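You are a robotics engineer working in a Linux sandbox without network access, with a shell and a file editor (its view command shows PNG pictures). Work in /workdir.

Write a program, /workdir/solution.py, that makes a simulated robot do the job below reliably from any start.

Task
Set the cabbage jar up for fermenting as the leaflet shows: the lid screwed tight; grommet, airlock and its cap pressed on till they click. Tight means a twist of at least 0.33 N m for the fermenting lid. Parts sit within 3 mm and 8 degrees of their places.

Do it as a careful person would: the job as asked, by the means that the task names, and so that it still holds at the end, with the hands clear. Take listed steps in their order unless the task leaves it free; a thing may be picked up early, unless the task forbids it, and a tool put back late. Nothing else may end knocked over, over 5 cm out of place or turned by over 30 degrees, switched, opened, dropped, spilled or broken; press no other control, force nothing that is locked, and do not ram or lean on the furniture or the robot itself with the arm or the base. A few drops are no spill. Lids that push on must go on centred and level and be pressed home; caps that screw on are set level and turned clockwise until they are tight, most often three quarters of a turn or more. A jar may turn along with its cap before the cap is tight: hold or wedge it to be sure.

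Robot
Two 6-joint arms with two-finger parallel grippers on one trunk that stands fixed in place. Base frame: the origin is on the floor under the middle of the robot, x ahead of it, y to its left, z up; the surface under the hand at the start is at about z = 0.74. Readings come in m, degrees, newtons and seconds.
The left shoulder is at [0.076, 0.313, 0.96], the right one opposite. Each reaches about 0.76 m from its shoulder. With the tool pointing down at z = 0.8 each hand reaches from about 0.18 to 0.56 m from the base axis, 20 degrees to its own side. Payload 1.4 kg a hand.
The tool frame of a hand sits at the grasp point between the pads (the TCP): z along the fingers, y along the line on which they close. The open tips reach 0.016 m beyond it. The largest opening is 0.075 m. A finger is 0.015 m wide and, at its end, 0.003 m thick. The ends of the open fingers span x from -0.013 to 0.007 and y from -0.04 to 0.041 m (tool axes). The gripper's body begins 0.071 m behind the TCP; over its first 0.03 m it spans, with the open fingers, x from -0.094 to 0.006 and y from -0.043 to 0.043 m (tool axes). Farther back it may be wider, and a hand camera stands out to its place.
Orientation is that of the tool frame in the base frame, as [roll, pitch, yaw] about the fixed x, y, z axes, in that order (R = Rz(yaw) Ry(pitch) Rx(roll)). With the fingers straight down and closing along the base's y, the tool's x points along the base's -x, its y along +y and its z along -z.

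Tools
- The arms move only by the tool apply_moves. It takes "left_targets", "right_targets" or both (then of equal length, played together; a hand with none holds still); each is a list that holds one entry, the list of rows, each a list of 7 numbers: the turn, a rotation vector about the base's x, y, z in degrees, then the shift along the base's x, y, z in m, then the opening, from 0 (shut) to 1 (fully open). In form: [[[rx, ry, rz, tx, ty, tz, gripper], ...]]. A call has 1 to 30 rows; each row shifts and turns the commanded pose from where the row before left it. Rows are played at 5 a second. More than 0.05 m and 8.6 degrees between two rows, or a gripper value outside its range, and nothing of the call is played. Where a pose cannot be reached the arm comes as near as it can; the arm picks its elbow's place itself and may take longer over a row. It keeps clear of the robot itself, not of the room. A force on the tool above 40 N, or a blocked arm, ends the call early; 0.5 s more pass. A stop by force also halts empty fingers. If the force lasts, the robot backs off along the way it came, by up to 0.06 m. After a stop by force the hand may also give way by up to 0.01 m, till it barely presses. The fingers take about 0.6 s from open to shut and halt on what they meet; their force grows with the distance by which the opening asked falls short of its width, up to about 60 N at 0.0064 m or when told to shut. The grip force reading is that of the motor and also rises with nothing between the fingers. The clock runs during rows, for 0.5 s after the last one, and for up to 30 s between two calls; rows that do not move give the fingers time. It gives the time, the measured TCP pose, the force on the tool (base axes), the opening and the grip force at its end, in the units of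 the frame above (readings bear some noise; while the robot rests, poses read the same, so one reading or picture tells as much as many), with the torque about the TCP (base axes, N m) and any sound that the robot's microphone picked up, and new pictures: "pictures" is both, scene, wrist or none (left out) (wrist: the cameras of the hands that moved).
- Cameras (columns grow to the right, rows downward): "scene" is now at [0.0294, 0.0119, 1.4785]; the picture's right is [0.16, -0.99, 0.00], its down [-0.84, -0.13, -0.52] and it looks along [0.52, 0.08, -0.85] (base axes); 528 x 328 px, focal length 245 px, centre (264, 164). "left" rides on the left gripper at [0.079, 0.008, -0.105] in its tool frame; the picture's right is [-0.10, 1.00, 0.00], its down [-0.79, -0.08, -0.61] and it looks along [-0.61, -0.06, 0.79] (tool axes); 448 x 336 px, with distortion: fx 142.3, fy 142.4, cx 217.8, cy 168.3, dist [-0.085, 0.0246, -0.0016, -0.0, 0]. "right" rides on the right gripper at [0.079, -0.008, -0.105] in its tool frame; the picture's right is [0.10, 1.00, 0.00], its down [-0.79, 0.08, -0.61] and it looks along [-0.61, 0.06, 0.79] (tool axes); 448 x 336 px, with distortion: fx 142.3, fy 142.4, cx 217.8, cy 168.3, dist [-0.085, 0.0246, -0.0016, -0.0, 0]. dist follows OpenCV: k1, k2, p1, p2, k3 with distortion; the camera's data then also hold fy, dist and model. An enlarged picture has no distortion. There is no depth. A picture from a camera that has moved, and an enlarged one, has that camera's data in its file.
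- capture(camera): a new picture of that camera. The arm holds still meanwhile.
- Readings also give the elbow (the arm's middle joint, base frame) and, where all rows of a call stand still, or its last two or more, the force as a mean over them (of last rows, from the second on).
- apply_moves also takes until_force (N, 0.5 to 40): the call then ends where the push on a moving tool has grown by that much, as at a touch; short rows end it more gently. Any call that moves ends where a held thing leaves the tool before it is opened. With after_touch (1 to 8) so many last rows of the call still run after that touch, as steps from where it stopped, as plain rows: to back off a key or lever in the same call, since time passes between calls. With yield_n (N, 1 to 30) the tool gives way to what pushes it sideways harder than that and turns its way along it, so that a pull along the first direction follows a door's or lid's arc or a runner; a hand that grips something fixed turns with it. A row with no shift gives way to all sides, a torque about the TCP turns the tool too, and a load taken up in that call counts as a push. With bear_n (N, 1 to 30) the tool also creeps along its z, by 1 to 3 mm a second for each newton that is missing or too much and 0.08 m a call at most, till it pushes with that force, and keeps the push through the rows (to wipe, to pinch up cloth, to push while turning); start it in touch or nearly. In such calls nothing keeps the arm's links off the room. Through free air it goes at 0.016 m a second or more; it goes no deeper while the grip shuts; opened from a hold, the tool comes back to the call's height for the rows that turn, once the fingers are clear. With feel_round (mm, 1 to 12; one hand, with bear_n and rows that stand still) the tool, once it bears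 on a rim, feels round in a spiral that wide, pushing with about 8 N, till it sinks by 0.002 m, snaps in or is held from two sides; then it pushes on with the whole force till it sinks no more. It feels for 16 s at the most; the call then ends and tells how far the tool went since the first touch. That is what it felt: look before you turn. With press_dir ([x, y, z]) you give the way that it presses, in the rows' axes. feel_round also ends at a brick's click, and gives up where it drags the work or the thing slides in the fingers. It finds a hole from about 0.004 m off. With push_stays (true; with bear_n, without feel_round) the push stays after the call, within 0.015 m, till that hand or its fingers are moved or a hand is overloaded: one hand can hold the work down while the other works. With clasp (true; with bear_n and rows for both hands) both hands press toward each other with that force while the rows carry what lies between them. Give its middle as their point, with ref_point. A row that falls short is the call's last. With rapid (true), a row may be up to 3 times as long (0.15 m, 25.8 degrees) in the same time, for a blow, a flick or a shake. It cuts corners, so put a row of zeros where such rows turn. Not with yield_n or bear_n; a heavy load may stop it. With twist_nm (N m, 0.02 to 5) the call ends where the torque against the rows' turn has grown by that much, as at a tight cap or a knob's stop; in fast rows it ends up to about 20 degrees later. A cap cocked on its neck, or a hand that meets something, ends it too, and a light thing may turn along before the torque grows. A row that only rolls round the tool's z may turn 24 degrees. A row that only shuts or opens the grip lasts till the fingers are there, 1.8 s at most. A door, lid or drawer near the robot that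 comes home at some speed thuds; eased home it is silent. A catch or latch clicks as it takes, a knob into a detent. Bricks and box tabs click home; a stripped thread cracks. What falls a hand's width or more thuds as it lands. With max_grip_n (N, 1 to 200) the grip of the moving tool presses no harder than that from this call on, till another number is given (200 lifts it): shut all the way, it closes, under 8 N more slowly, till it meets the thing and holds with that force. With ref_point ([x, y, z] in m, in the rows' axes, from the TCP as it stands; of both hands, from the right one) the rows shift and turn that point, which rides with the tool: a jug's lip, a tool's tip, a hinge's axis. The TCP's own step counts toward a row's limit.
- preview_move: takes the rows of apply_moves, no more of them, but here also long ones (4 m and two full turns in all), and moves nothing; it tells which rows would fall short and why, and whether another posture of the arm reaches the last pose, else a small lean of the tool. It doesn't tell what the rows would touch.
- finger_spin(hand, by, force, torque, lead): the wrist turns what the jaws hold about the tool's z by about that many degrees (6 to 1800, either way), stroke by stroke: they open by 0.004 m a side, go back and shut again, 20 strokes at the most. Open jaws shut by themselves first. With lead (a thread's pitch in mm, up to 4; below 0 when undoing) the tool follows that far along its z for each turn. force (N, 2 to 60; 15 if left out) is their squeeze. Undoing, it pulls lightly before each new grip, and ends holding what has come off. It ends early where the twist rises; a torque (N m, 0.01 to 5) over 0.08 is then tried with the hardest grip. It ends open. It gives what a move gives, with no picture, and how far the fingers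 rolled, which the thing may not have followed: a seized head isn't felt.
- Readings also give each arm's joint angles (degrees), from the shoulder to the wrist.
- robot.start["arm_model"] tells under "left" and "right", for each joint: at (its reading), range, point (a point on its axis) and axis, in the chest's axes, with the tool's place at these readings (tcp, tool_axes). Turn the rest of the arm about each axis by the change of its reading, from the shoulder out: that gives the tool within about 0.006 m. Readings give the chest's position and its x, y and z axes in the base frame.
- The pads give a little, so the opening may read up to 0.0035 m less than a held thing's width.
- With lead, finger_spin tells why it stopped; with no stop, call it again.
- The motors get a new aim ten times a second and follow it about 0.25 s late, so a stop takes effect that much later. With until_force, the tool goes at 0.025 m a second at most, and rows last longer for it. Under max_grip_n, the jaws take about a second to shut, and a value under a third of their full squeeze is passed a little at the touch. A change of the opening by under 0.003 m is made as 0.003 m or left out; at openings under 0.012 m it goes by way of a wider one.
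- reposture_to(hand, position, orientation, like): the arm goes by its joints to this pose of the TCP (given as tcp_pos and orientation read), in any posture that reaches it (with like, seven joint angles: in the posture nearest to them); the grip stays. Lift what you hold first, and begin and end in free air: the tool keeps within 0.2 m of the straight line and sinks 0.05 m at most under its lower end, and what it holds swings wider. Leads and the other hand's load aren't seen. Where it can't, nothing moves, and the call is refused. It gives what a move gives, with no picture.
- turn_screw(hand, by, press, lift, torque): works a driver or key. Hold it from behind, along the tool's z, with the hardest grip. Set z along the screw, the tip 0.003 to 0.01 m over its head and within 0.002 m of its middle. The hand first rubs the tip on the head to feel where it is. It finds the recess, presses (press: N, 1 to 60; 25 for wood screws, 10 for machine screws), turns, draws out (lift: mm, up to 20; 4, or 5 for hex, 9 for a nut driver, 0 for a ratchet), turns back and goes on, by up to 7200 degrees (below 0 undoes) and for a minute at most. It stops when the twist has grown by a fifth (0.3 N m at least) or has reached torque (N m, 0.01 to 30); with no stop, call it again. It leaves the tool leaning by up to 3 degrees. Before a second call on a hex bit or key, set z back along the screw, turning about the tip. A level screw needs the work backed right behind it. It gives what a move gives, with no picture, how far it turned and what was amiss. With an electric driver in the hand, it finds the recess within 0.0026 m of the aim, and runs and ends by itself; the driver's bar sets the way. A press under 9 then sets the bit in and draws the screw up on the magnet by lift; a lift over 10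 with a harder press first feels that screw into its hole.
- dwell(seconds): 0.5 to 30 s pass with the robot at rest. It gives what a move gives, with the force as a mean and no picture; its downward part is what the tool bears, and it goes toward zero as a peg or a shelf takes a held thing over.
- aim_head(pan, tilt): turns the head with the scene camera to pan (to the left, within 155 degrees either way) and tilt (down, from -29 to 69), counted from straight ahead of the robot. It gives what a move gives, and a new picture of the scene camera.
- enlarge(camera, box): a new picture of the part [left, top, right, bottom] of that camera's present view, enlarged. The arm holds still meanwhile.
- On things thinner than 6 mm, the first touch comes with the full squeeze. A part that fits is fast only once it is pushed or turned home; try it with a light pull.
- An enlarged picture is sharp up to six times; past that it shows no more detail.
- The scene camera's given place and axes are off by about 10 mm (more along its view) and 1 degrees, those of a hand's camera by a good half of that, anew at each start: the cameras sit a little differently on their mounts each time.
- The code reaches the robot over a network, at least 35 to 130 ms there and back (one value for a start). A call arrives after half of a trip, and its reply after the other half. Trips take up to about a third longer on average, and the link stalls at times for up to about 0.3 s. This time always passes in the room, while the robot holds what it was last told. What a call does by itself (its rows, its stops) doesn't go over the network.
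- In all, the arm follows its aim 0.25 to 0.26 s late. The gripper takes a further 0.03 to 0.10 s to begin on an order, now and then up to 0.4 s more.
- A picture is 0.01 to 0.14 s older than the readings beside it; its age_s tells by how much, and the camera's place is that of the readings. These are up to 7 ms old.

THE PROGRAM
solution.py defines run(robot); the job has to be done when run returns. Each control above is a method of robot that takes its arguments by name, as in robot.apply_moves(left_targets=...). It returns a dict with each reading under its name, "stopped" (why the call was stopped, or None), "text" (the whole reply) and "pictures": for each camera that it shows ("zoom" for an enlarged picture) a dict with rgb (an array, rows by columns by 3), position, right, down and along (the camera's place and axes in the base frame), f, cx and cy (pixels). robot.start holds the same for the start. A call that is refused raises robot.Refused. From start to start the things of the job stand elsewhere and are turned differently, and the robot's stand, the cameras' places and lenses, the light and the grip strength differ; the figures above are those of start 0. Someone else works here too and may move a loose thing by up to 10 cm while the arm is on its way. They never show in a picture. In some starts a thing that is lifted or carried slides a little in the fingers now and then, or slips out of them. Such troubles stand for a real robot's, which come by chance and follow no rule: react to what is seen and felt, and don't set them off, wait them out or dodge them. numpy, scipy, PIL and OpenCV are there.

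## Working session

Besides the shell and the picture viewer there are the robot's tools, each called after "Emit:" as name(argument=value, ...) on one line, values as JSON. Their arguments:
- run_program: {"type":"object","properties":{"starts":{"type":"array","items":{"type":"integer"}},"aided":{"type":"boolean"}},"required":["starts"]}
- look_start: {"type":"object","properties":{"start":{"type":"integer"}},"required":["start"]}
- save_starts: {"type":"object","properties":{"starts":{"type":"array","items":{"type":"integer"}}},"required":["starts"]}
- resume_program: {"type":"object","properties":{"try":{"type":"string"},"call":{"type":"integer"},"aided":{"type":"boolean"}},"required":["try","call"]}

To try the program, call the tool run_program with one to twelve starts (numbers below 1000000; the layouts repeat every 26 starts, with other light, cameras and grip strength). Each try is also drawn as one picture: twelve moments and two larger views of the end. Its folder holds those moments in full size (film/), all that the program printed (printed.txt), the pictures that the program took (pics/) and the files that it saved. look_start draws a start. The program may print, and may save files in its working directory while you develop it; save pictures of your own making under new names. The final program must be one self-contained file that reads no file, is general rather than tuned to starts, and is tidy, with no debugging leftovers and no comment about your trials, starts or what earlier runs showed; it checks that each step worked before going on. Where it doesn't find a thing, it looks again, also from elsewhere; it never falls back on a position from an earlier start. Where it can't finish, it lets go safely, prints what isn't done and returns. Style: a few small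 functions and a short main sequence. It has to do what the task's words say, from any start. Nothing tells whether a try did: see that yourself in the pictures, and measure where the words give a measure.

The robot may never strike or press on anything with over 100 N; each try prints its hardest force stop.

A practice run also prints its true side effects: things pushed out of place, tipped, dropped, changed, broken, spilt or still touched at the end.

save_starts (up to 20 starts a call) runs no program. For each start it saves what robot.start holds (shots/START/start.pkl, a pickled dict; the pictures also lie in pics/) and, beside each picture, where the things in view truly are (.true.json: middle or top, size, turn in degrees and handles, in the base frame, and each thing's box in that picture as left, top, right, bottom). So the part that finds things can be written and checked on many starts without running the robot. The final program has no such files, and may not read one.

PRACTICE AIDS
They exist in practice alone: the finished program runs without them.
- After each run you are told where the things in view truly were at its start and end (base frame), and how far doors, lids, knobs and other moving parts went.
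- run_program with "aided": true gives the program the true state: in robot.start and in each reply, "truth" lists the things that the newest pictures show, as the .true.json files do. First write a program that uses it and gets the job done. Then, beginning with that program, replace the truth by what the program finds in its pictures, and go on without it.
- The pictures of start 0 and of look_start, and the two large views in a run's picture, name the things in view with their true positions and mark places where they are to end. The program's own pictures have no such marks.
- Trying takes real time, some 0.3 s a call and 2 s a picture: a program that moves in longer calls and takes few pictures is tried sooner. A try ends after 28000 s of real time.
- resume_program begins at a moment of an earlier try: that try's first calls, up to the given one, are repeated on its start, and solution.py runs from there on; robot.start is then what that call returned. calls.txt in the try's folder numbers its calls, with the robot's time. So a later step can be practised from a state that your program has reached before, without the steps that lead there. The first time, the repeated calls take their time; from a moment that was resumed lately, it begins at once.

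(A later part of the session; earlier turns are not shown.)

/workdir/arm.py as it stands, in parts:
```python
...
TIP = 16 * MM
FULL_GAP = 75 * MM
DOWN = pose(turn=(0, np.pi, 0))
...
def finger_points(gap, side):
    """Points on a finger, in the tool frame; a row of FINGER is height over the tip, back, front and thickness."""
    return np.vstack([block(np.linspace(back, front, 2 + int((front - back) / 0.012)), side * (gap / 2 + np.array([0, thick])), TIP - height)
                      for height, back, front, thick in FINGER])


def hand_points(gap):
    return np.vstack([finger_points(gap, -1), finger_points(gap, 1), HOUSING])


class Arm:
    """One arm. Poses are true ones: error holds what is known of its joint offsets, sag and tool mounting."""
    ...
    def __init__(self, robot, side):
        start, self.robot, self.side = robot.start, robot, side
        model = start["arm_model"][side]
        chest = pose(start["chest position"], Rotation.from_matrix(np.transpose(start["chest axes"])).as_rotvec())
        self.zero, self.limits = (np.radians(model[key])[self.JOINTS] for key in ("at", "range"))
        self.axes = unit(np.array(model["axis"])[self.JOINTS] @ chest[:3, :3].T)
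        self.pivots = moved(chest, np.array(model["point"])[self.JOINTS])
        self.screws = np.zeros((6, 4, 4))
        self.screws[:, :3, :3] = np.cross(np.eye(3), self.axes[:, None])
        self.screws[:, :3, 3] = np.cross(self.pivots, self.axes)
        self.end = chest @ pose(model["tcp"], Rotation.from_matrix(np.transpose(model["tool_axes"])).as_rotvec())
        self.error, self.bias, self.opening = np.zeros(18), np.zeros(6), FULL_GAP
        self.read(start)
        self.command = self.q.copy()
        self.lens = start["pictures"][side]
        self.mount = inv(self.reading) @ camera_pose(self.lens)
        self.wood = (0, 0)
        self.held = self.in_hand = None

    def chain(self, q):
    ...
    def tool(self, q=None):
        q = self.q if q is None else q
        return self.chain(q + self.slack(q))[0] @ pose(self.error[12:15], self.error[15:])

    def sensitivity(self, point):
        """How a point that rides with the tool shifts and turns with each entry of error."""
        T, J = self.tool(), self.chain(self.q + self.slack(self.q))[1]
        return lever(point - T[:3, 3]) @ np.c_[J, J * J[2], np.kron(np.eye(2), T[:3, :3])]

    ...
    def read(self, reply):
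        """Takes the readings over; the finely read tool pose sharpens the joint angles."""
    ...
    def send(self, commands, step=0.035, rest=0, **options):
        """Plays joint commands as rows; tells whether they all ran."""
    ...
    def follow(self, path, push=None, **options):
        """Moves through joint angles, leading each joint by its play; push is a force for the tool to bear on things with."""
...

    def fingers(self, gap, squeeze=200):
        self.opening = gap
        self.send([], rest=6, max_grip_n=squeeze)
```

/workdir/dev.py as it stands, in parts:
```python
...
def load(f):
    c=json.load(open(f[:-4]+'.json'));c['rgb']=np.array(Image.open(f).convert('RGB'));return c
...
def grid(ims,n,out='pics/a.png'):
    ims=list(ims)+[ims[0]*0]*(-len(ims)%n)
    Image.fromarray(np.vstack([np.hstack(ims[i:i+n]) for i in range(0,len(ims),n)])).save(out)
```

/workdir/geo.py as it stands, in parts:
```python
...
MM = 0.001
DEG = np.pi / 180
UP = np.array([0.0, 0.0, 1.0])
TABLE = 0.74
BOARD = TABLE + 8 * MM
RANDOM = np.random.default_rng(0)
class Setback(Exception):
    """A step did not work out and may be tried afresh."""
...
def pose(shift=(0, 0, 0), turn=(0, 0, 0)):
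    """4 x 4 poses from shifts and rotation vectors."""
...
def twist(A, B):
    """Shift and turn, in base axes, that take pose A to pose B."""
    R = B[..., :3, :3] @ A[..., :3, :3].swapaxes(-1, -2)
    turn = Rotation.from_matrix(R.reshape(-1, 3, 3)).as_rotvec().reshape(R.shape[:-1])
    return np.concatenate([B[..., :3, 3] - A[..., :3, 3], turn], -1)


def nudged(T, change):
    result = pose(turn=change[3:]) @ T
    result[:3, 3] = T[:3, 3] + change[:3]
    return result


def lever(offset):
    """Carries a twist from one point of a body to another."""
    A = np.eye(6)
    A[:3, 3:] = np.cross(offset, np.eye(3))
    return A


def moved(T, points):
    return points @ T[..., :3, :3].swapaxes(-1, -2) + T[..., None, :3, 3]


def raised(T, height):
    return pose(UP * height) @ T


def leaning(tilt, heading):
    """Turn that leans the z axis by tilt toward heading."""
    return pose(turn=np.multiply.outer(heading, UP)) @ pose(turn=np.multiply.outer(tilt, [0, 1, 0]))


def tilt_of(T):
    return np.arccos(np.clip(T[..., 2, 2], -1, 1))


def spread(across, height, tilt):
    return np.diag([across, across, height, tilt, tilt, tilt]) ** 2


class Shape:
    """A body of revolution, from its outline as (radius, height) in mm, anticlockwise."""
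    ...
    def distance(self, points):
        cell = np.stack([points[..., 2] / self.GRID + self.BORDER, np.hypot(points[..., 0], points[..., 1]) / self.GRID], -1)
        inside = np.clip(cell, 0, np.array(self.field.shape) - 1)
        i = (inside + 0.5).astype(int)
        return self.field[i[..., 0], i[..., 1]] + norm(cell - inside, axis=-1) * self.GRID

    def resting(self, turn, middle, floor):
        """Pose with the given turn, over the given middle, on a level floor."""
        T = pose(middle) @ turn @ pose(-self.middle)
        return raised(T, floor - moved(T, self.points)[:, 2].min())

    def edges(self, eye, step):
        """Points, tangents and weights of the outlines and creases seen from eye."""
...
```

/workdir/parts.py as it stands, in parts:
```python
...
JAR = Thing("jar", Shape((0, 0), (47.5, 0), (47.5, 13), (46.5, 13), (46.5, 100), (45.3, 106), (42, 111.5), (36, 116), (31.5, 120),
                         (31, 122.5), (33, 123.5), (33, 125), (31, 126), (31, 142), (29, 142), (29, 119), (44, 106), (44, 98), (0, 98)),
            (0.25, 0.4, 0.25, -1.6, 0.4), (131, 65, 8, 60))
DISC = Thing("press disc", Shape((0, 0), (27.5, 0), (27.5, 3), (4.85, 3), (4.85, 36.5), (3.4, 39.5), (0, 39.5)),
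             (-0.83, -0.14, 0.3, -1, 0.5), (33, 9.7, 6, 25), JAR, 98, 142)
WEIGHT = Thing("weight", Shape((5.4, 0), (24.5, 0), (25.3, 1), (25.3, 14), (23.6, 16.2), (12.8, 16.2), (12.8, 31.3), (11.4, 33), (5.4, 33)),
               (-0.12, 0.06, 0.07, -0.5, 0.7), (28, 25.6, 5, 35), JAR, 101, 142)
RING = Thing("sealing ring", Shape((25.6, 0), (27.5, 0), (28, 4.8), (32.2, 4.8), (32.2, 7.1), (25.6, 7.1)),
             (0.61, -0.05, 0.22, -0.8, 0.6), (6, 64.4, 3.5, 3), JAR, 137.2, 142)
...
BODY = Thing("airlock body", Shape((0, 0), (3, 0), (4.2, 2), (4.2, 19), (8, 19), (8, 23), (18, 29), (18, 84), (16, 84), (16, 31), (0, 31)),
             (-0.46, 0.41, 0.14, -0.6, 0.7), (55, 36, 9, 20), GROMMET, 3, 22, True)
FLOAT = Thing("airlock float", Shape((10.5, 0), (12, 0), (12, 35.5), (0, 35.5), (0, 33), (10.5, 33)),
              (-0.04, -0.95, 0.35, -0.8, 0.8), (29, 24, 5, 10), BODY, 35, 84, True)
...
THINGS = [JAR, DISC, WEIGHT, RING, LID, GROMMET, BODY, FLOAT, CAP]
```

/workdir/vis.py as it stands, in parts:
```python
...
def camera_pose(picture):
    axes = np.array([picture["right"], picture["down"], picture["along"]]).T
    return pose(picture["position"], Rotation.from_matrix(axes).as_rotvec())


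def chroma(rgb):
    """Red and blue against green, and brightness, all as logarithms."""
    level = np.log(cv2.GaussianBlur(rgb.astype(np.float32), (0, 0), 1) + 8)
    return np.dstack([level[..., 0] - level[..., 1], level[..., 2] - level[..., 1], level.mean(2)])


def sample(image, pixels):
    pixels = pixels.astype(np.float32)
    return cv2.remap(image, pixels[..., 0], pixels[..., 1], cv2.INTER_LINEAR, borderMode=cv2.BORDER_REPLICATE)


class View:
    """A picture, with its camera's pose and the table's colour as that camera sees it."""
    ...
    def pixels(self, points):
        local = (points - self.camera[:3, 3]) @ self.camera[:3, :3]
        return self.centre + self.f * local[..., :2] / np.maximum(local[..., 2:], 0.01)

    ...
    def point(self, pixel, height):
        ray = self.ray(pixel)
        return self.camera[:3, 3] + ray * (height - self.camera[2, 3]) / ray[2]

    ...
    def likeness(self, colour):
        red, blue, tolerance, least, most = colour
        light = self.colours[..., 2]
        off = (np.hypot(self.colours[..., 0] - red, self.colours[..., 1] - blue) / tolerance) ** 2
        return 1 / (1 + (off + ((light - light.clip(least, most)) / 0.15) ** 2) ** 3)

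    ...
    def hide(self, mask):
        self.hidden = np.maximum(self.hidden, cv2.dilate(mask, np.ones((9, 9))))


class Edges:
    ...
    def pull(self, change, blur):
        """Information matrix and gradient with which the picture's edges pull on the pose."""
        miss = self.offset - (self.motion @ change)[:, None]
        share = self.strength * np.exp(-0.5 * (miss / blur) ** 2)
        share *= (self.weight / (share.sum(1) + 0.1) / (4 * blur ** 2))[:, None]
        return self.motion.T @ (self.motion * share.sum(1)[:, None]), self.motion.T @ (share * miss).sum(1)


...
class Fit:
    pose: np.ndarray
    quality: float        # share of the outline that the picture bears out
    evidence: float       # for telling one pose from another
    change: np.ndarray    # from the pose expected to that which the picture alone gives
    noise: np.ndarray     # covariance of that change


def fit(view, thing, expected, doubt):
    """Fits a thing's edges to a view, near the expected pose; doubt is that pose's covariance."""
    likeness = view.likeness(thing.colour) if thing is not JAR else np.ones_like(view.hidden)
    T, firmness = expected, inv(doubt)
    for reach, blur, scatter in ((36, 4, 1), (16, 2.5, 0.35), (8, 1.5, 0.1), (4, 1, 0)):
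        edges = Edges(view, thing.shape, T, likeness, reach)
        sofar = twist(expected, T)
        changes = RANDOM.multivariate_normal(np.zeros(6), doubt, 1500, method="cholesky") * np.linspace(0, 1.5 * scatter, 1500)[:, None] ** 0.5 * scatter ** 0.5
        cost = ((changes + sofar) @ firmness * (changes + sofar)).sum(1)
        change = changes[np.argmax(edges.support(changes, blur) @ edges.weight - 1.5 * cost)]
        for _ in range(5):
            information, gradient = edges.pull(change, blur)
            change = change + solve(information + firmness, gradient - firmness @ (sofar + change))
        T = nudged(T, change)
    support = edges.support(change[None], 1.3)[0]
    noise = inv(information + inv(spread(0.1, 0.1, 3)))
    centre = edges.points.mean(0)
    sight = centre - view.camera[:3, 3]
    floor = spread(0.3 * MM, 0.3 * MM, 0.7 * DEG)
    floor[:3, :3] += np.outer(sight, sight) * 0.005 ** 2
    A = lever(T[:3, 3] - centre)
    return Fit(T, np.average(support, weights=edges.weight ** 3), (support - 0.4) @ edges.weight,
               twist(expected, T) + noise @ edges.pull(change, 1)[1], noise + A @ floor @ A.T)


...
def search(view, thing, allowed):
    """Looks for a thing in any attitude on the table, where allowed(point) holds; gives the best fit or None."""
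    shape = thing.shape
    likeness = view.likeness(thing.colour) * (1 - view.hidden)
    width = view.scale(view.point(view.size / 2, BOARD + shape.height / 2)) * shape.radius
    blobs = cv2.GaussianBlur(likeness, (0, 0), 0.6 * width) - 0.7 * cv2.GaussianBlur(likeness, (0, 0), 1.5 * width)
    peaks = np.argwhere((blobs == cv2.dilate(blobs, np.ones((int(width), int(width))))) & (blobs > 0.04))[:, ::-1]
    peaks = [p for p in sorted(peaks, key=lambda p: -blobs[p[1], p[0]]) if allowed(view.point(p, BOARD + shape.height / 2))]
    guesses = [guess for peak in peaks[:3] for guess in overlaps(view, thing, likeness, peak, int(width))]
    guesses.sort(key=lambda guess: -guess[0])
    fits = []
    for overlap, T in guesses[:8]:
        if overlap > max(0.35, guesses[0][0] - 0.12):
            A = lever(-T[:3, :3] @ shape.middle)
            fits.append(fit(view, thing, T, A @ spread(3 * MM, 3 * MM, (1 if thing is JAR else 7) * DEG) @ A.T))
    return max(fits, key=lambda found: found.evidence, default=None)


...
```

View /workdir/pics/a.png

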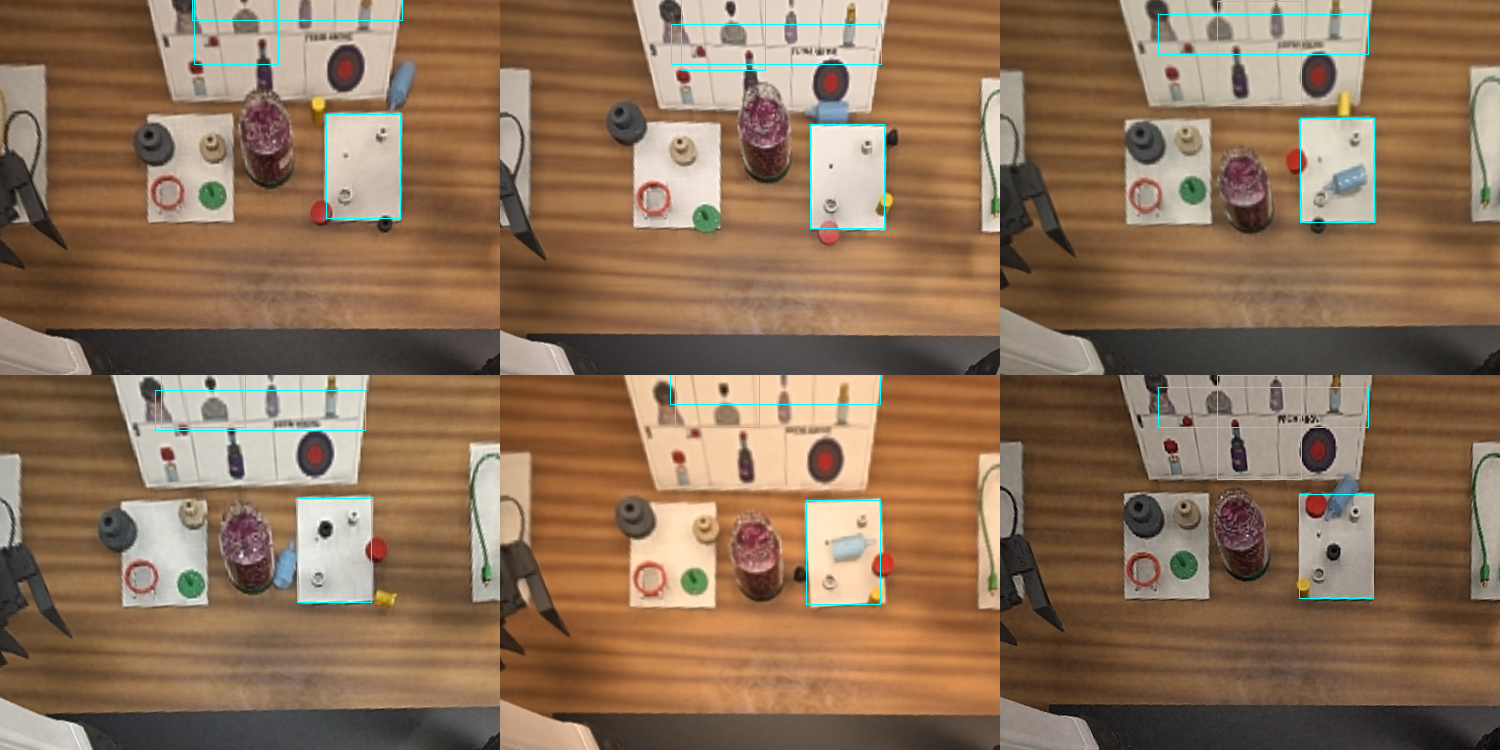

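```bash
cd /workdir && python - <<'E'
from dev import *
ims=[load(glob.glob('runs/007_start5/pics/00[3-5]_scene.png')[0])['rgb'][:200,130:400],load('runs/007_start5/pics/000_right.png')['rgb'][130:330,170:440]]
grid([cv2.resize(i,None,fx=3,fy=3,interpolation=cv2.INTER_CUBIC) for i in ims],2)
E
```

```text
(no output)
```

View /workdir/pics/a.png

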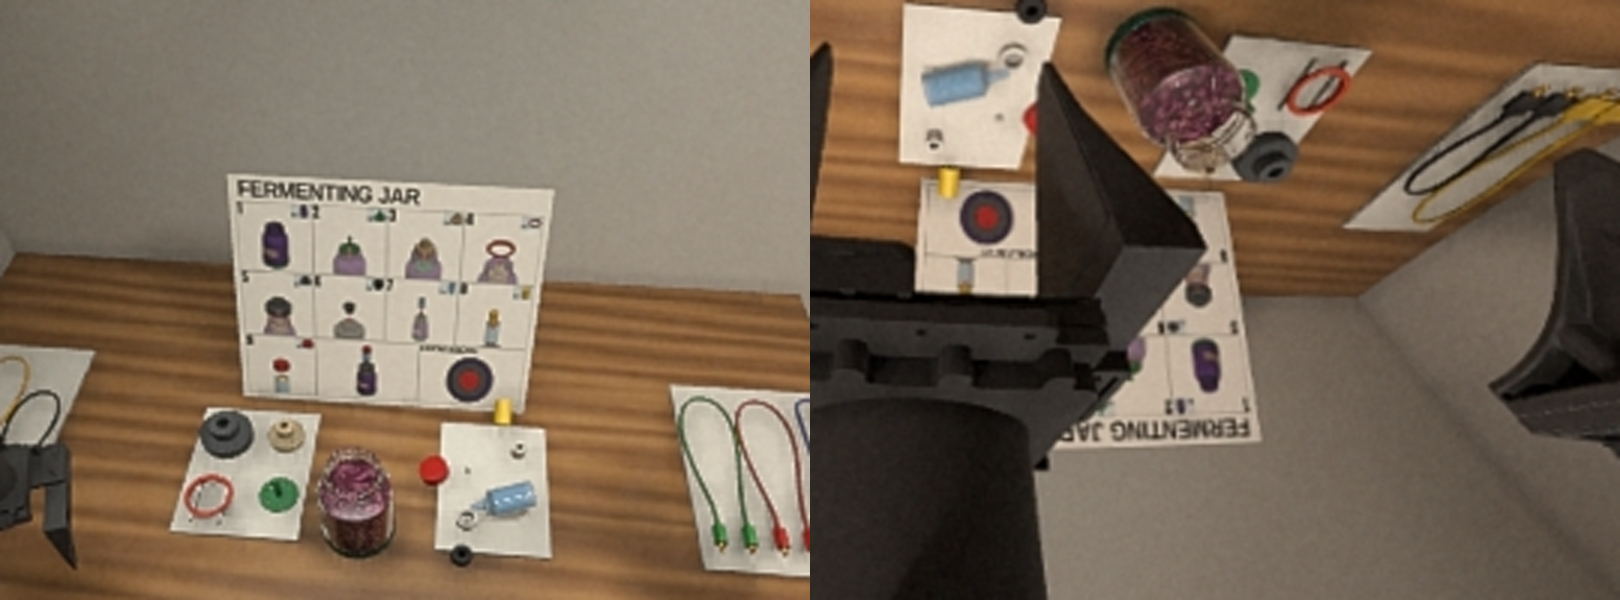

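```bash
cd /workdir && python - <<'E'
from dev import *
from scipy.optimize import least_squares
c=load(glob.glob('runs/007_start5/pics/00[3-5]_scene.png')[0]);v=View(c,camera_pose(c),(0,0))
U=np.array([(228,174),(555,189),(528,412),(243,395)])/3+[130,0]-.33
def corners(x):
    x0,y0,w,h,lean,yaw=x;P=np.array([(h*np.sin(lean),w/2,h*np.cos(lean)),(h*np.sin(lean),-w/2,h*np.cos(lean)),(0,-w/2,0),(0,w/2,0)])
    return moved(pose((x0,y0,.741),(0,0,yaw)),P)
r=least_squares(lambda x:(v.pixels(corners(x))-U).ravel(),[.65,.08,.43,.3,.5,0]);print(r.x*[1e3,1e3,1e3,1e3,57.3,57.3],r.fun)
print(v.point(np.array([548,428])/3+[130,0]-.33,.748),v.point(np.array([207,407])/3+[130,0]-.33,.748))
c=load('runs/007_start5/pics/000_right.png');K=np.array([[c['f'],0,c['cx']],[0,c['fy'],c['cy']],[0,0,1]]);T=inv(camera_pose(c))
print((cv2.projectPoints(corners(r.x),cv2.Rodrigues(T[:3,:3])[0],T[:3,3].copy(),K,np.array(c['dist']))[0][:,0]-[170,130])*3+[810,0])
E
```

```text
[645.07  88.39 430.35 300.62  33.58   0.83] [ 0.11  0.13  0.24 -0.11 -0.26 -0.12 -0.14  0.09]
[ 0.61 -0.16  0.75] [0.61 0.35 0.75]
[[1258.33  457.9 ]
 [ 900.58  466.23]
 [ 916.07  196.87]
 [1225.39  208.88]]
```

```bash
cd /workdir && python - <<'E'
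s=open('vis.py').read()
s=s.replace("    change: np.ndarray    # from the pose expected to that which the picture alone gives\n    noise: np.ndarray     # covariance of that change","    rest: np.ndarray      # further change of pose that the picture alone asks for\n    noise: np.ndarray     # covariance of the pose that the picture alone gives")
s=s.replace("twist(expected, T) + noise @ edges.pull(change, 1)[1], noise","noise @ edges.pull(change, 1)[1], noise")
s=s.replace("""    floor = spread(0.3 * MM, 0.3 * MM, 0.7 * DEG)
""","""    floor = spread(0.3 * MM, 0.3 * MM, 0.7 * DEG) * max(1, norm(sight) / 0.25) ** 2
""")
s=s.replace("A @ spread(3 * MM, 3 * MM, (1 if thing is JAR else 7) * DEG) @ A.T","A @ spread(2 * MM + shape.radius / 12, 4 * MM, 7 * DEG) @ A.T")
open('vis.py','w').write(s)
s=open('geo.py').read()
s=s.replace('''def tilt_of(T):''','''def spun_like(T, other):
    """Pose T, spun about its z axis so as to differ least from another."""
    R = T[:3, :3].T @ other[:3, :3]
    return T @ pose(turn=UP * np.arctan2(R[1, 0] - R[0, 1], R[0, 0] + R[1, 1]))


def tilt_of(T):''')
open('geo.py','w').write(s)
s=open('arm.py').read()
s=s.replace('''    def sensitivity(self, point):''','''    def camera(self):
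        return self.tool() @ self.mount

    def sensitivity(self, point):''')
s=s.replace('''    def fingers(self, gap, squeeze=200):
        self.opening = gap
        self.send([], rest=6, max_grip_n=squeeze)
''','''    def fingers(self, gap, squeeze=200):
        self.opening = gap
        self.send([], rest=6, max_grip_n=squeeze)


class Head:
    """The scene camera; error holds what is known of its true place."""
    DOUBT = np.r_[[12 * MM] * 3, [1.2 * DEG] * 3]
    side = "scene"

    def __init__(self):
        self.error, self.wood, self.lens = np.zeros(6), (0, 0), None

    def camera(self):
        return nudged(camera_pose(self.lens), self.error)

    def sensitivity(self, point):
        return lever(point - self.camera()[:3, 3])
''')
s=s.replace('''        self.wood = (0, 0)
        self.held = self.in_hand = None
''','''        self.wood, self.last_look = (0, 0), self.q
        self.held = self.in_hand = None
''')
open('arm.py','w').write(s)
E
cat > bench.py <<'E'
from geo import *
from parts import *
from vis import *
from arm import *

# ---------------------------------------------------------------- what is known of the work place

WHITE = (-0.22, 0.27, 0.18, 0.1, 2)
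BOARD_SIZES = np.array([(0.21, 0.15), (0.21, 0.17)])
LEAFLET_SIZE, LEAFLET_LEAN = (0.04, 0.43), 34 * DEG
HOLDERS = [((-61, 36), Shape((0, 0), (15, 0), (15, 10), (0, 10))), ((20, 36), Shape((0, 0), (5, 0), (5, 12), (0, 12))),
           ((58, -36), Shape((0, 0), (11, 0), (11, 19), (0, 19)))]
WIDE = spread(0.05, 0.05, 30 * DEG)
STANDING = spread(0.05, 0.3 * MM, 0.1 * DEG)
CLEAR_FIT = 0.5


def box_distance(points, middle, half):
    out = abs(points - middle) - half
    return norm(np.maximum(out, 0), axis=-1) + np.minimum(out.max(-1), 0)


class Bench:
    """Both arms, the head and all things, tied together by one Kalman filter."""

    def __init__(self, robot):
        self.robot, self.arms, self.head = robot, [Arm(robot, "left"), Arm(robot, "right")], Head()
        self.eyes = [*self.arms, self.head]
        doubts = [eye.DOUBT for eye in self.eyes] + [np.ones(6)] * len(THINGS)
        ends = np.cumsum([len(doubt) for doubt in doubts])
        self.slot = {owner: slice(end - len(doubt), end) for owner, doubt, end in zip(self.eyes + THINGS, doubts, ends)}
        self.doubt = np.diag(np.concatenate(doubts) ** 2)
        self.boards, self.leaflet = [], None

    def believe(self, thing, T, doubt):
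        slot = self.slot[thing]
        self.doubt[slot], self.doubt[:, slot] = 0, 0
        self.doubt[slot, slot], thing.pose = doubt, T

    def loosen(self, thing, doubt):
        self.doubt[self.slot[thing], self.slot[thing]] += doubt

    def relation(self, eye, thing):
        H = np.zeros((6, len(self.doubt)))
        H[:, self.slot[thing]], H[:, self.slot[eye]] = np.eye(6), -eye.sensitivity(thing.pose[:3, 3])
        return H

    def update(self, H, miss, noise):
        gain = solve(H @ self.doubt @ H.T + noise, H @ self.doubt).T
        keep = np.eye(len(gain)) - gain @ H
        self.doubt = keep @ self.doubt @ keep.T + gain @ noise @ gain.T
        for eye in self.eyes:
            eye.error = eye.error + gain[self.slot[eye]] @ miss
        for thing in THINGS:
            if thing.pose is not None:
                thing.pose = nudged(thing.pose, gain[self.slot[thing]] @ miss)

    def absorb(self, eye, view, thing, found):
        """Takes a fit in; a thing that is not where it was thought to be has been moved."""
        for afresh in (thing.pose is None, True):
            if afresh and (thing is JAR or thing.home):
                self.believe(thing, pose(found.pose[:3, 3] * [1, 1, 0] + UP * home_height(thing)), STANDING if thing is JAR else spread(0.05, 3 * MM, 3 * DEG))
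            elif afresh:
                self.believe(thing, found.pose, WIDE)
            H, miss = self.relation(eye, thing), twist(thing.pose, spun_like(found.pose, thing.pose)) + found.rest
            if afresh or miss @ solve(H @ self.doubt @ H.T + found.noise, miss) < 40:
                break
        self.update(H, miss, found.noise)
        if not (thing.home or thing in (JAR, RING)):
            points = moved(thing.pose, thing.shape.points)
            gap = (points[:, 2] - self.floor(points)).min()
            if abs(gap) < 10 * MM:
                self.update(np.eye(len(self.doubt))[self.slot[thing]][2:3], np.array([-gap]), np.eye(1) * (2 * MM) ** 2)
        view.camera = eye.camera()

    def look(self, eye, point, size):
        """An enlarged view, size high, of a point."""
        lens, (x, y, z) = eye.lens, moved(inv(eye.camera()), point[None])[0]
        frame = np.array(lens["rgb"].shape[1::-1])
        half = frame * np.clip(size * lens["f"] / z / frame[1], 1 / 6, 1) / 2
        middle = np.clip([lens["cx"] + lens["f"] * x / z, lens["cy"] + lens["f"] * y / z], half, frame - half)
        box = np.round(np.r_[middle - half, middle + half]).astype(int).tolist()
        view = View(self.robot.enlarge(camera=eye.side, box=box)["pictures"]["zoom"], eye.camera(), eye.wood)
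        if eye is not self.head:
            for side in (-1, 1):
                outline = cv2.convexHull(view.pixels(moved(eye.tool(), finger_points(eye.gap, side))).astype(np.int32))
                view.hide(cv2.fillConvexPoly(np.zeros(view.hidden.shape, np.uint8), outline, 1))
            joints = np.arange(6) + self.slot[eye].start
            self.doubt[joints, joints] += (0.12 * DEG) ** 2 * min(1, abs(eye.q - eye.last_look).max())
            eye.last_look = eye.q
        return view

    def track(self, eye, view, thing):
        """Follows a thing that is about where it is thought to be; gives the fit if the view bears it out."""
        H = self.relation(eye, thing)
        found = fit(view, thing, thing.pose, H @ self.doubt @ H.T + spread(1 * MM, 1 * MM, 1 * DEG))
        if found.quality > CLEAR_FIT:
            self.absorb(eye, view, thing, found)
            return found

    def find(self, eye, view, thing):
        """Looks for a thing all over a view; gives the fit, if any."""
        found = search(view, thing, self.on_table)
        if found and found.quality > CLEAR_FIT:
            self.absorb(eye, view, thing, found)
            return found

    def on_table(self, point):
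        before_leaflet = point[0] < self.leaflet[0] + 0.02 or abs(point[1] - self.leaflet[1]) > LEAFLET_SIZE[1] / 2 + 0.02
        return before_leaflet and 0.17 < point[0] < 0.75 and -0.36 < point[1] < 0.52

    def map_fittings(self):
        """Aims the head and finds the table's colour, the two boards and the foot of the leaflet."""
        head = self.head
        head.lens = self.robot.aim_head(pan=5, tilt=58)["pictures"]["scene"]
        grid = np.stack(np.meshgrid(np.arange(0.2, 0.8, 0.002), np.arange(-0.35, 0.55, 0.002), [BOARD], indexing="ij"), -1)[:, :, 0]
        pixels = View(head.lens, head.camera(), (0, 0)).pixels(grid)
        head.wood = np.median(sample(chroma(head.lens["rgb"]), pixels[:75, 100:-100]), (0, 1))[:2]
        white = sample(View(head.lens, head.camera(), head.wood).likeness(WHITE), pixels)

        def sheet(size, zone):
            cells = np.round(np.array(size)[::-1] / 0.002).astype(int) | 1
            inside, around = (cv2.boxFilter(white, -1, tuple(cells + extra), normalize=False) for extra in (0, 10))
            return grid[zone][(2 * inside - around)[zone].argmax()][:2]

        x, y = grid[..., 0], grid[..., 1]
        self.boards = [sheet(size, (x < 0.56) & (abs(y - side) < 0.15)) for size, side in zip(BOARD_SIZES, (-0.1, 0.25))]
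        back = self.boards[0][0] + BOARD_SIZES[0, 0] / 2
        self.leaflet = sheet(LEAFLET_SIZE, (x > back + 0.02) & (x < back + 0.08)) - (LEAFLET_SIZE[0] / 2, 0)

    def floor(self, points):
        on_board = [(abs(points[:, :2] - middle) < size / 2 - 4 * MM).all(1) for middle, size in zip(self.boards, BOARD_SIZES)]
        return np.where(np.any(on_board, 0), BOARD, TABLE)

    def distances(self, points, ignore):
        """Distance of points from each obstacle in turn."""
        yield np.min([points[..., 2] - TABLE] + [box_distance(points, np.r_[middle, TABLE], np.r_[size / 2, BOARD - TABLE])
                                                 for middle, size in zip(self.boards, BOARD_SIZES)], 0)
        yield box_distance(moved(inv(pose(np.r_[self.leaflet, TABLE], (0, LEAFLET_LEAN, 0))), points), (0.05, 0, 0.15), (0.05, LEAFLET_SIZE[1] / 2, 0.15))
        for offset, shape in HOLDERS:
            yield shape.distance(points - np.r_[self.boards[0] + np.array(offset) * MM, BOARD])
        for thing in THINGS:
            if thing.pose is not None and thing is not ignore:
                yield thing.shape.distance(moved(inv(thing.pose), points))

    def crowding(self, T, points, comfort, ignore=None):
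        """Cost of having points, carried by poses T, near obstacles; 1 at a touch and steep beyond."""
        leeway = 0.04 * np.maximum(norm(points - UP * TIP, axis=1) - 0.02, 0)
        gaps = np.array([(distance - leeway).min(-1) for distance in self.distances(moved(T, points), ignore)])
        return (np.maximum(1 - gaps / comfort, 0) ** 2 + np.maximum(-gaps, 0) / (0.3 * MM)).sum(0)


def home_height(thing):
    return TABLE if thing is JAR else home_height(thing.base) + thing.seat * MM

E
cat > plan.py <<'E'
from geo import *
from parts import *
from vis import *
from arm import *
from bench import *

# ---------------------------------------------------------------- planning

SPINS = pose(turn=np.outer(np.arange(24) * 15 * DEG, UP))
TILTS = np.array([0, 8, 16, 24, 32, 40, 50, 60, 75, 90, 105, -10, -20, -30, -45, -60, -75, -90, -105, -120]) * DEG
HOVER = 45 * MM
HOPELESS = 25
WORK_SPOT = np.array([0.26, -0.01, TABLE])


def grips(thing):
    """Tool poses in a thing's frame, one for each of TILTS; a positive tilt lowers the camera."""
    height, _, beyond, _ = thing.grip
    return pose(UP * height * MM) @ pose(turn=np.outer(-TILTS, (0, 1, 0))) @ DOWN @ pose(UP * (beyond * MM - TIP))


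def open_gap(thing):
    return min(FULL_GAP, (thing.grip[1] + 14) * MM)


def rate(bench, arm, thing, where, holds, gap, rise):
    """Costs and tool poses, by spin and hold, for having a thing in hand at a pose and rise above it."""
    T = where @ SPINS[:, None] @ holds
    cost = np.full(T.shape[:2], 1e3)
    good = T[..., 2, 2] < 0.3
    q, margin = arm.joints(T[good])
    margin = np.minimum(margin, arm.joints(raised(T[good], rise), q)[1])
    good[good], q, margin = margin > 0, q[margin > 0], margin[margin > 0]
    if good.any():
        hand, before = hand_points(gap), thing.pose
        thing.pose = where
        cost[good] = bench.crowding(T[good], hand, 9 * MM) + bench.crowding(raised(T[good], 20 * MM), hand, 6 * MM)
        thing.pose = before
        wrist = norm(moved(T[good], np.array([[-0.044, 0, -0.24]]))[:, 0, :2] - arm.pivots[0, :2], axis=1)
        cost[good] += np.exp(-margin / (6 * DEG)) + 0.2 * q[:, 5] ** 2 + (q[:, 4] - np.pi / 2) ** 2 + 0.15 * norm(q - arm.q, axis=1)
        cost[good] += np.maximum(0.16 - wrist, 0) / 0.015
    return cost, T


def seat_pose(thing, height):
    """Pose of a thing with its foot so many mm over that of its base."""
    over = DISC if thing is WEIGHT else thing.base
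    base = thing.base.pose
    if thing.base is JAR:
        return pose(np.r_[(over.pose[:2, 3] + base[:2, 3]) / 2, base[2, 3] + height * MM])
    return base @ pose(UP * height * MM)


def spare_poses(bench, arm, thing):
    """Poses in which to set a thing down on free table, so as to take it anew."""
    spots = np.array([(x, np.sign(arm.pivots[0, 1]) * y, TABLE + 0.02) for x in (0.3, 0.27, 0.33) for y in (0.18, 0.24, 0.3)])
    room = np.min(list(bench.distances(spots, thing))[1:], 0)
    spot = spots[np.minimum(room, 0.11).argmax()]
    turns = [pose()] * (thing is not BODY) + list(leaning(90 * DEG, np.arange(8) * 45 * DEG)) * (thing in (BODY, FLOAT))
    return [thing.shape.resting(turn, spot, TABLE) for turn in turns]


def route(bench, thing):
    """The arm and grasp to take a thing with, and a spare pose if it cannot go home in that grasp."""
    holds, gap, best = grips(thing), open_gap(thing), (HOPELESS,)
    awkward = thing.fussy * (abs(TILTS) / DEG - thing.tilt) ** 2 / 20 ** 2 + 1.5 * (TILTS < -5 * DEG)
    for arm in bench.arms:
        pick, grasps = rate(bench, arm, thing, thing.pose, holds, gap, HOVER)
        if pick.min() > best[0]:
            continue
        final = rate(bench, arm, thing, seat_pose(thing, thing.release), holds, (thing.grip[1] + 6) * MM,
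                     (thing.entry - thing.release + 25) * MM)[0].min(0) + awkward
        onward = [(final, None)]
        if (pick + final).min() > 5:
            for spare in spare_poses(bench, arm, thing):
                there = rate(bench, arm, thing, spare, holds, gap, HOVER)[0].min(0)
                onward.append((there / 2 + (there + final).min() + 2, spare))
        for cost, spare in onward:
            at = np.unravel_index((pick + cost).argmin(), pick.shape)
            if (pick + cost)[at] < best[0]:
                best = (pick + cost)[at], arm, grasps[at], spare
    if len(best) == 1:
        raise Setback(f"no way to take the {thing.name}")
    return best[1:]


def travel(bench, arm, T):
    """Moves an arm through free air to a pose, round whatever is in the way."""
    goal, margin = arm.joints(T)
    if margin < -3 * DEG:
        raise Setback("a pose is out of reach")
    points = hand_points(arm.gap)
    if arm.held:
        points = np.vstack([points, moved(arm.in_hand, arm.held.shape.points)])
    share = np.linspace(0, 1, 4 + int(norm(goal - arm.q) / (8 * DEG)))[1:, None]
    direct = arm.q + share * (goal - arm.q)
    waves = np.sin(np.pi * share) ** 0.7 * np.c_[share ** 0, np.cos(np.pi * share)]
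    bends, best = np.zeros((1, 2, 6)), None
    for scatter in (12, 9, 6, 4, 2, 0):
        paths = direct + waves @ bends
        crowding = bench.crowding(arm.tool(paths), points, 35 * MM, arm.held)
        low, high = arm.limits[:, 0] + np.array([3, 3, 22, 3, 3, 3]) * DEG, arm.limits[:, 1] - 3 * DEG
        cost = crowding.mean(1) + 0.5 * norm(bends, axis=(1, 2)) ** 2 + 100 * abs(paths - paths.clip(low, high))[:, :-1].sum((1, 2))
        best = cost.argmin()
        if crowding[best].max() < crowding[best, [0, -1]].max() + 0.05 or not scatter:
            break
        bends = bends[best] + RANDOM.normal(size=(30, 2, 6)) * np.array([1, 1, 1, 1, 0.3, 0.3]) * scatter * DEG * (np.arange(30) > 0)[:, None, None]
    if crowding[best].max() > crowding[best, [0, -1]].max() + 10:
        raise Setback("no free way")
    arm.follow(paths[best])

E
```

```text
(no output)
```

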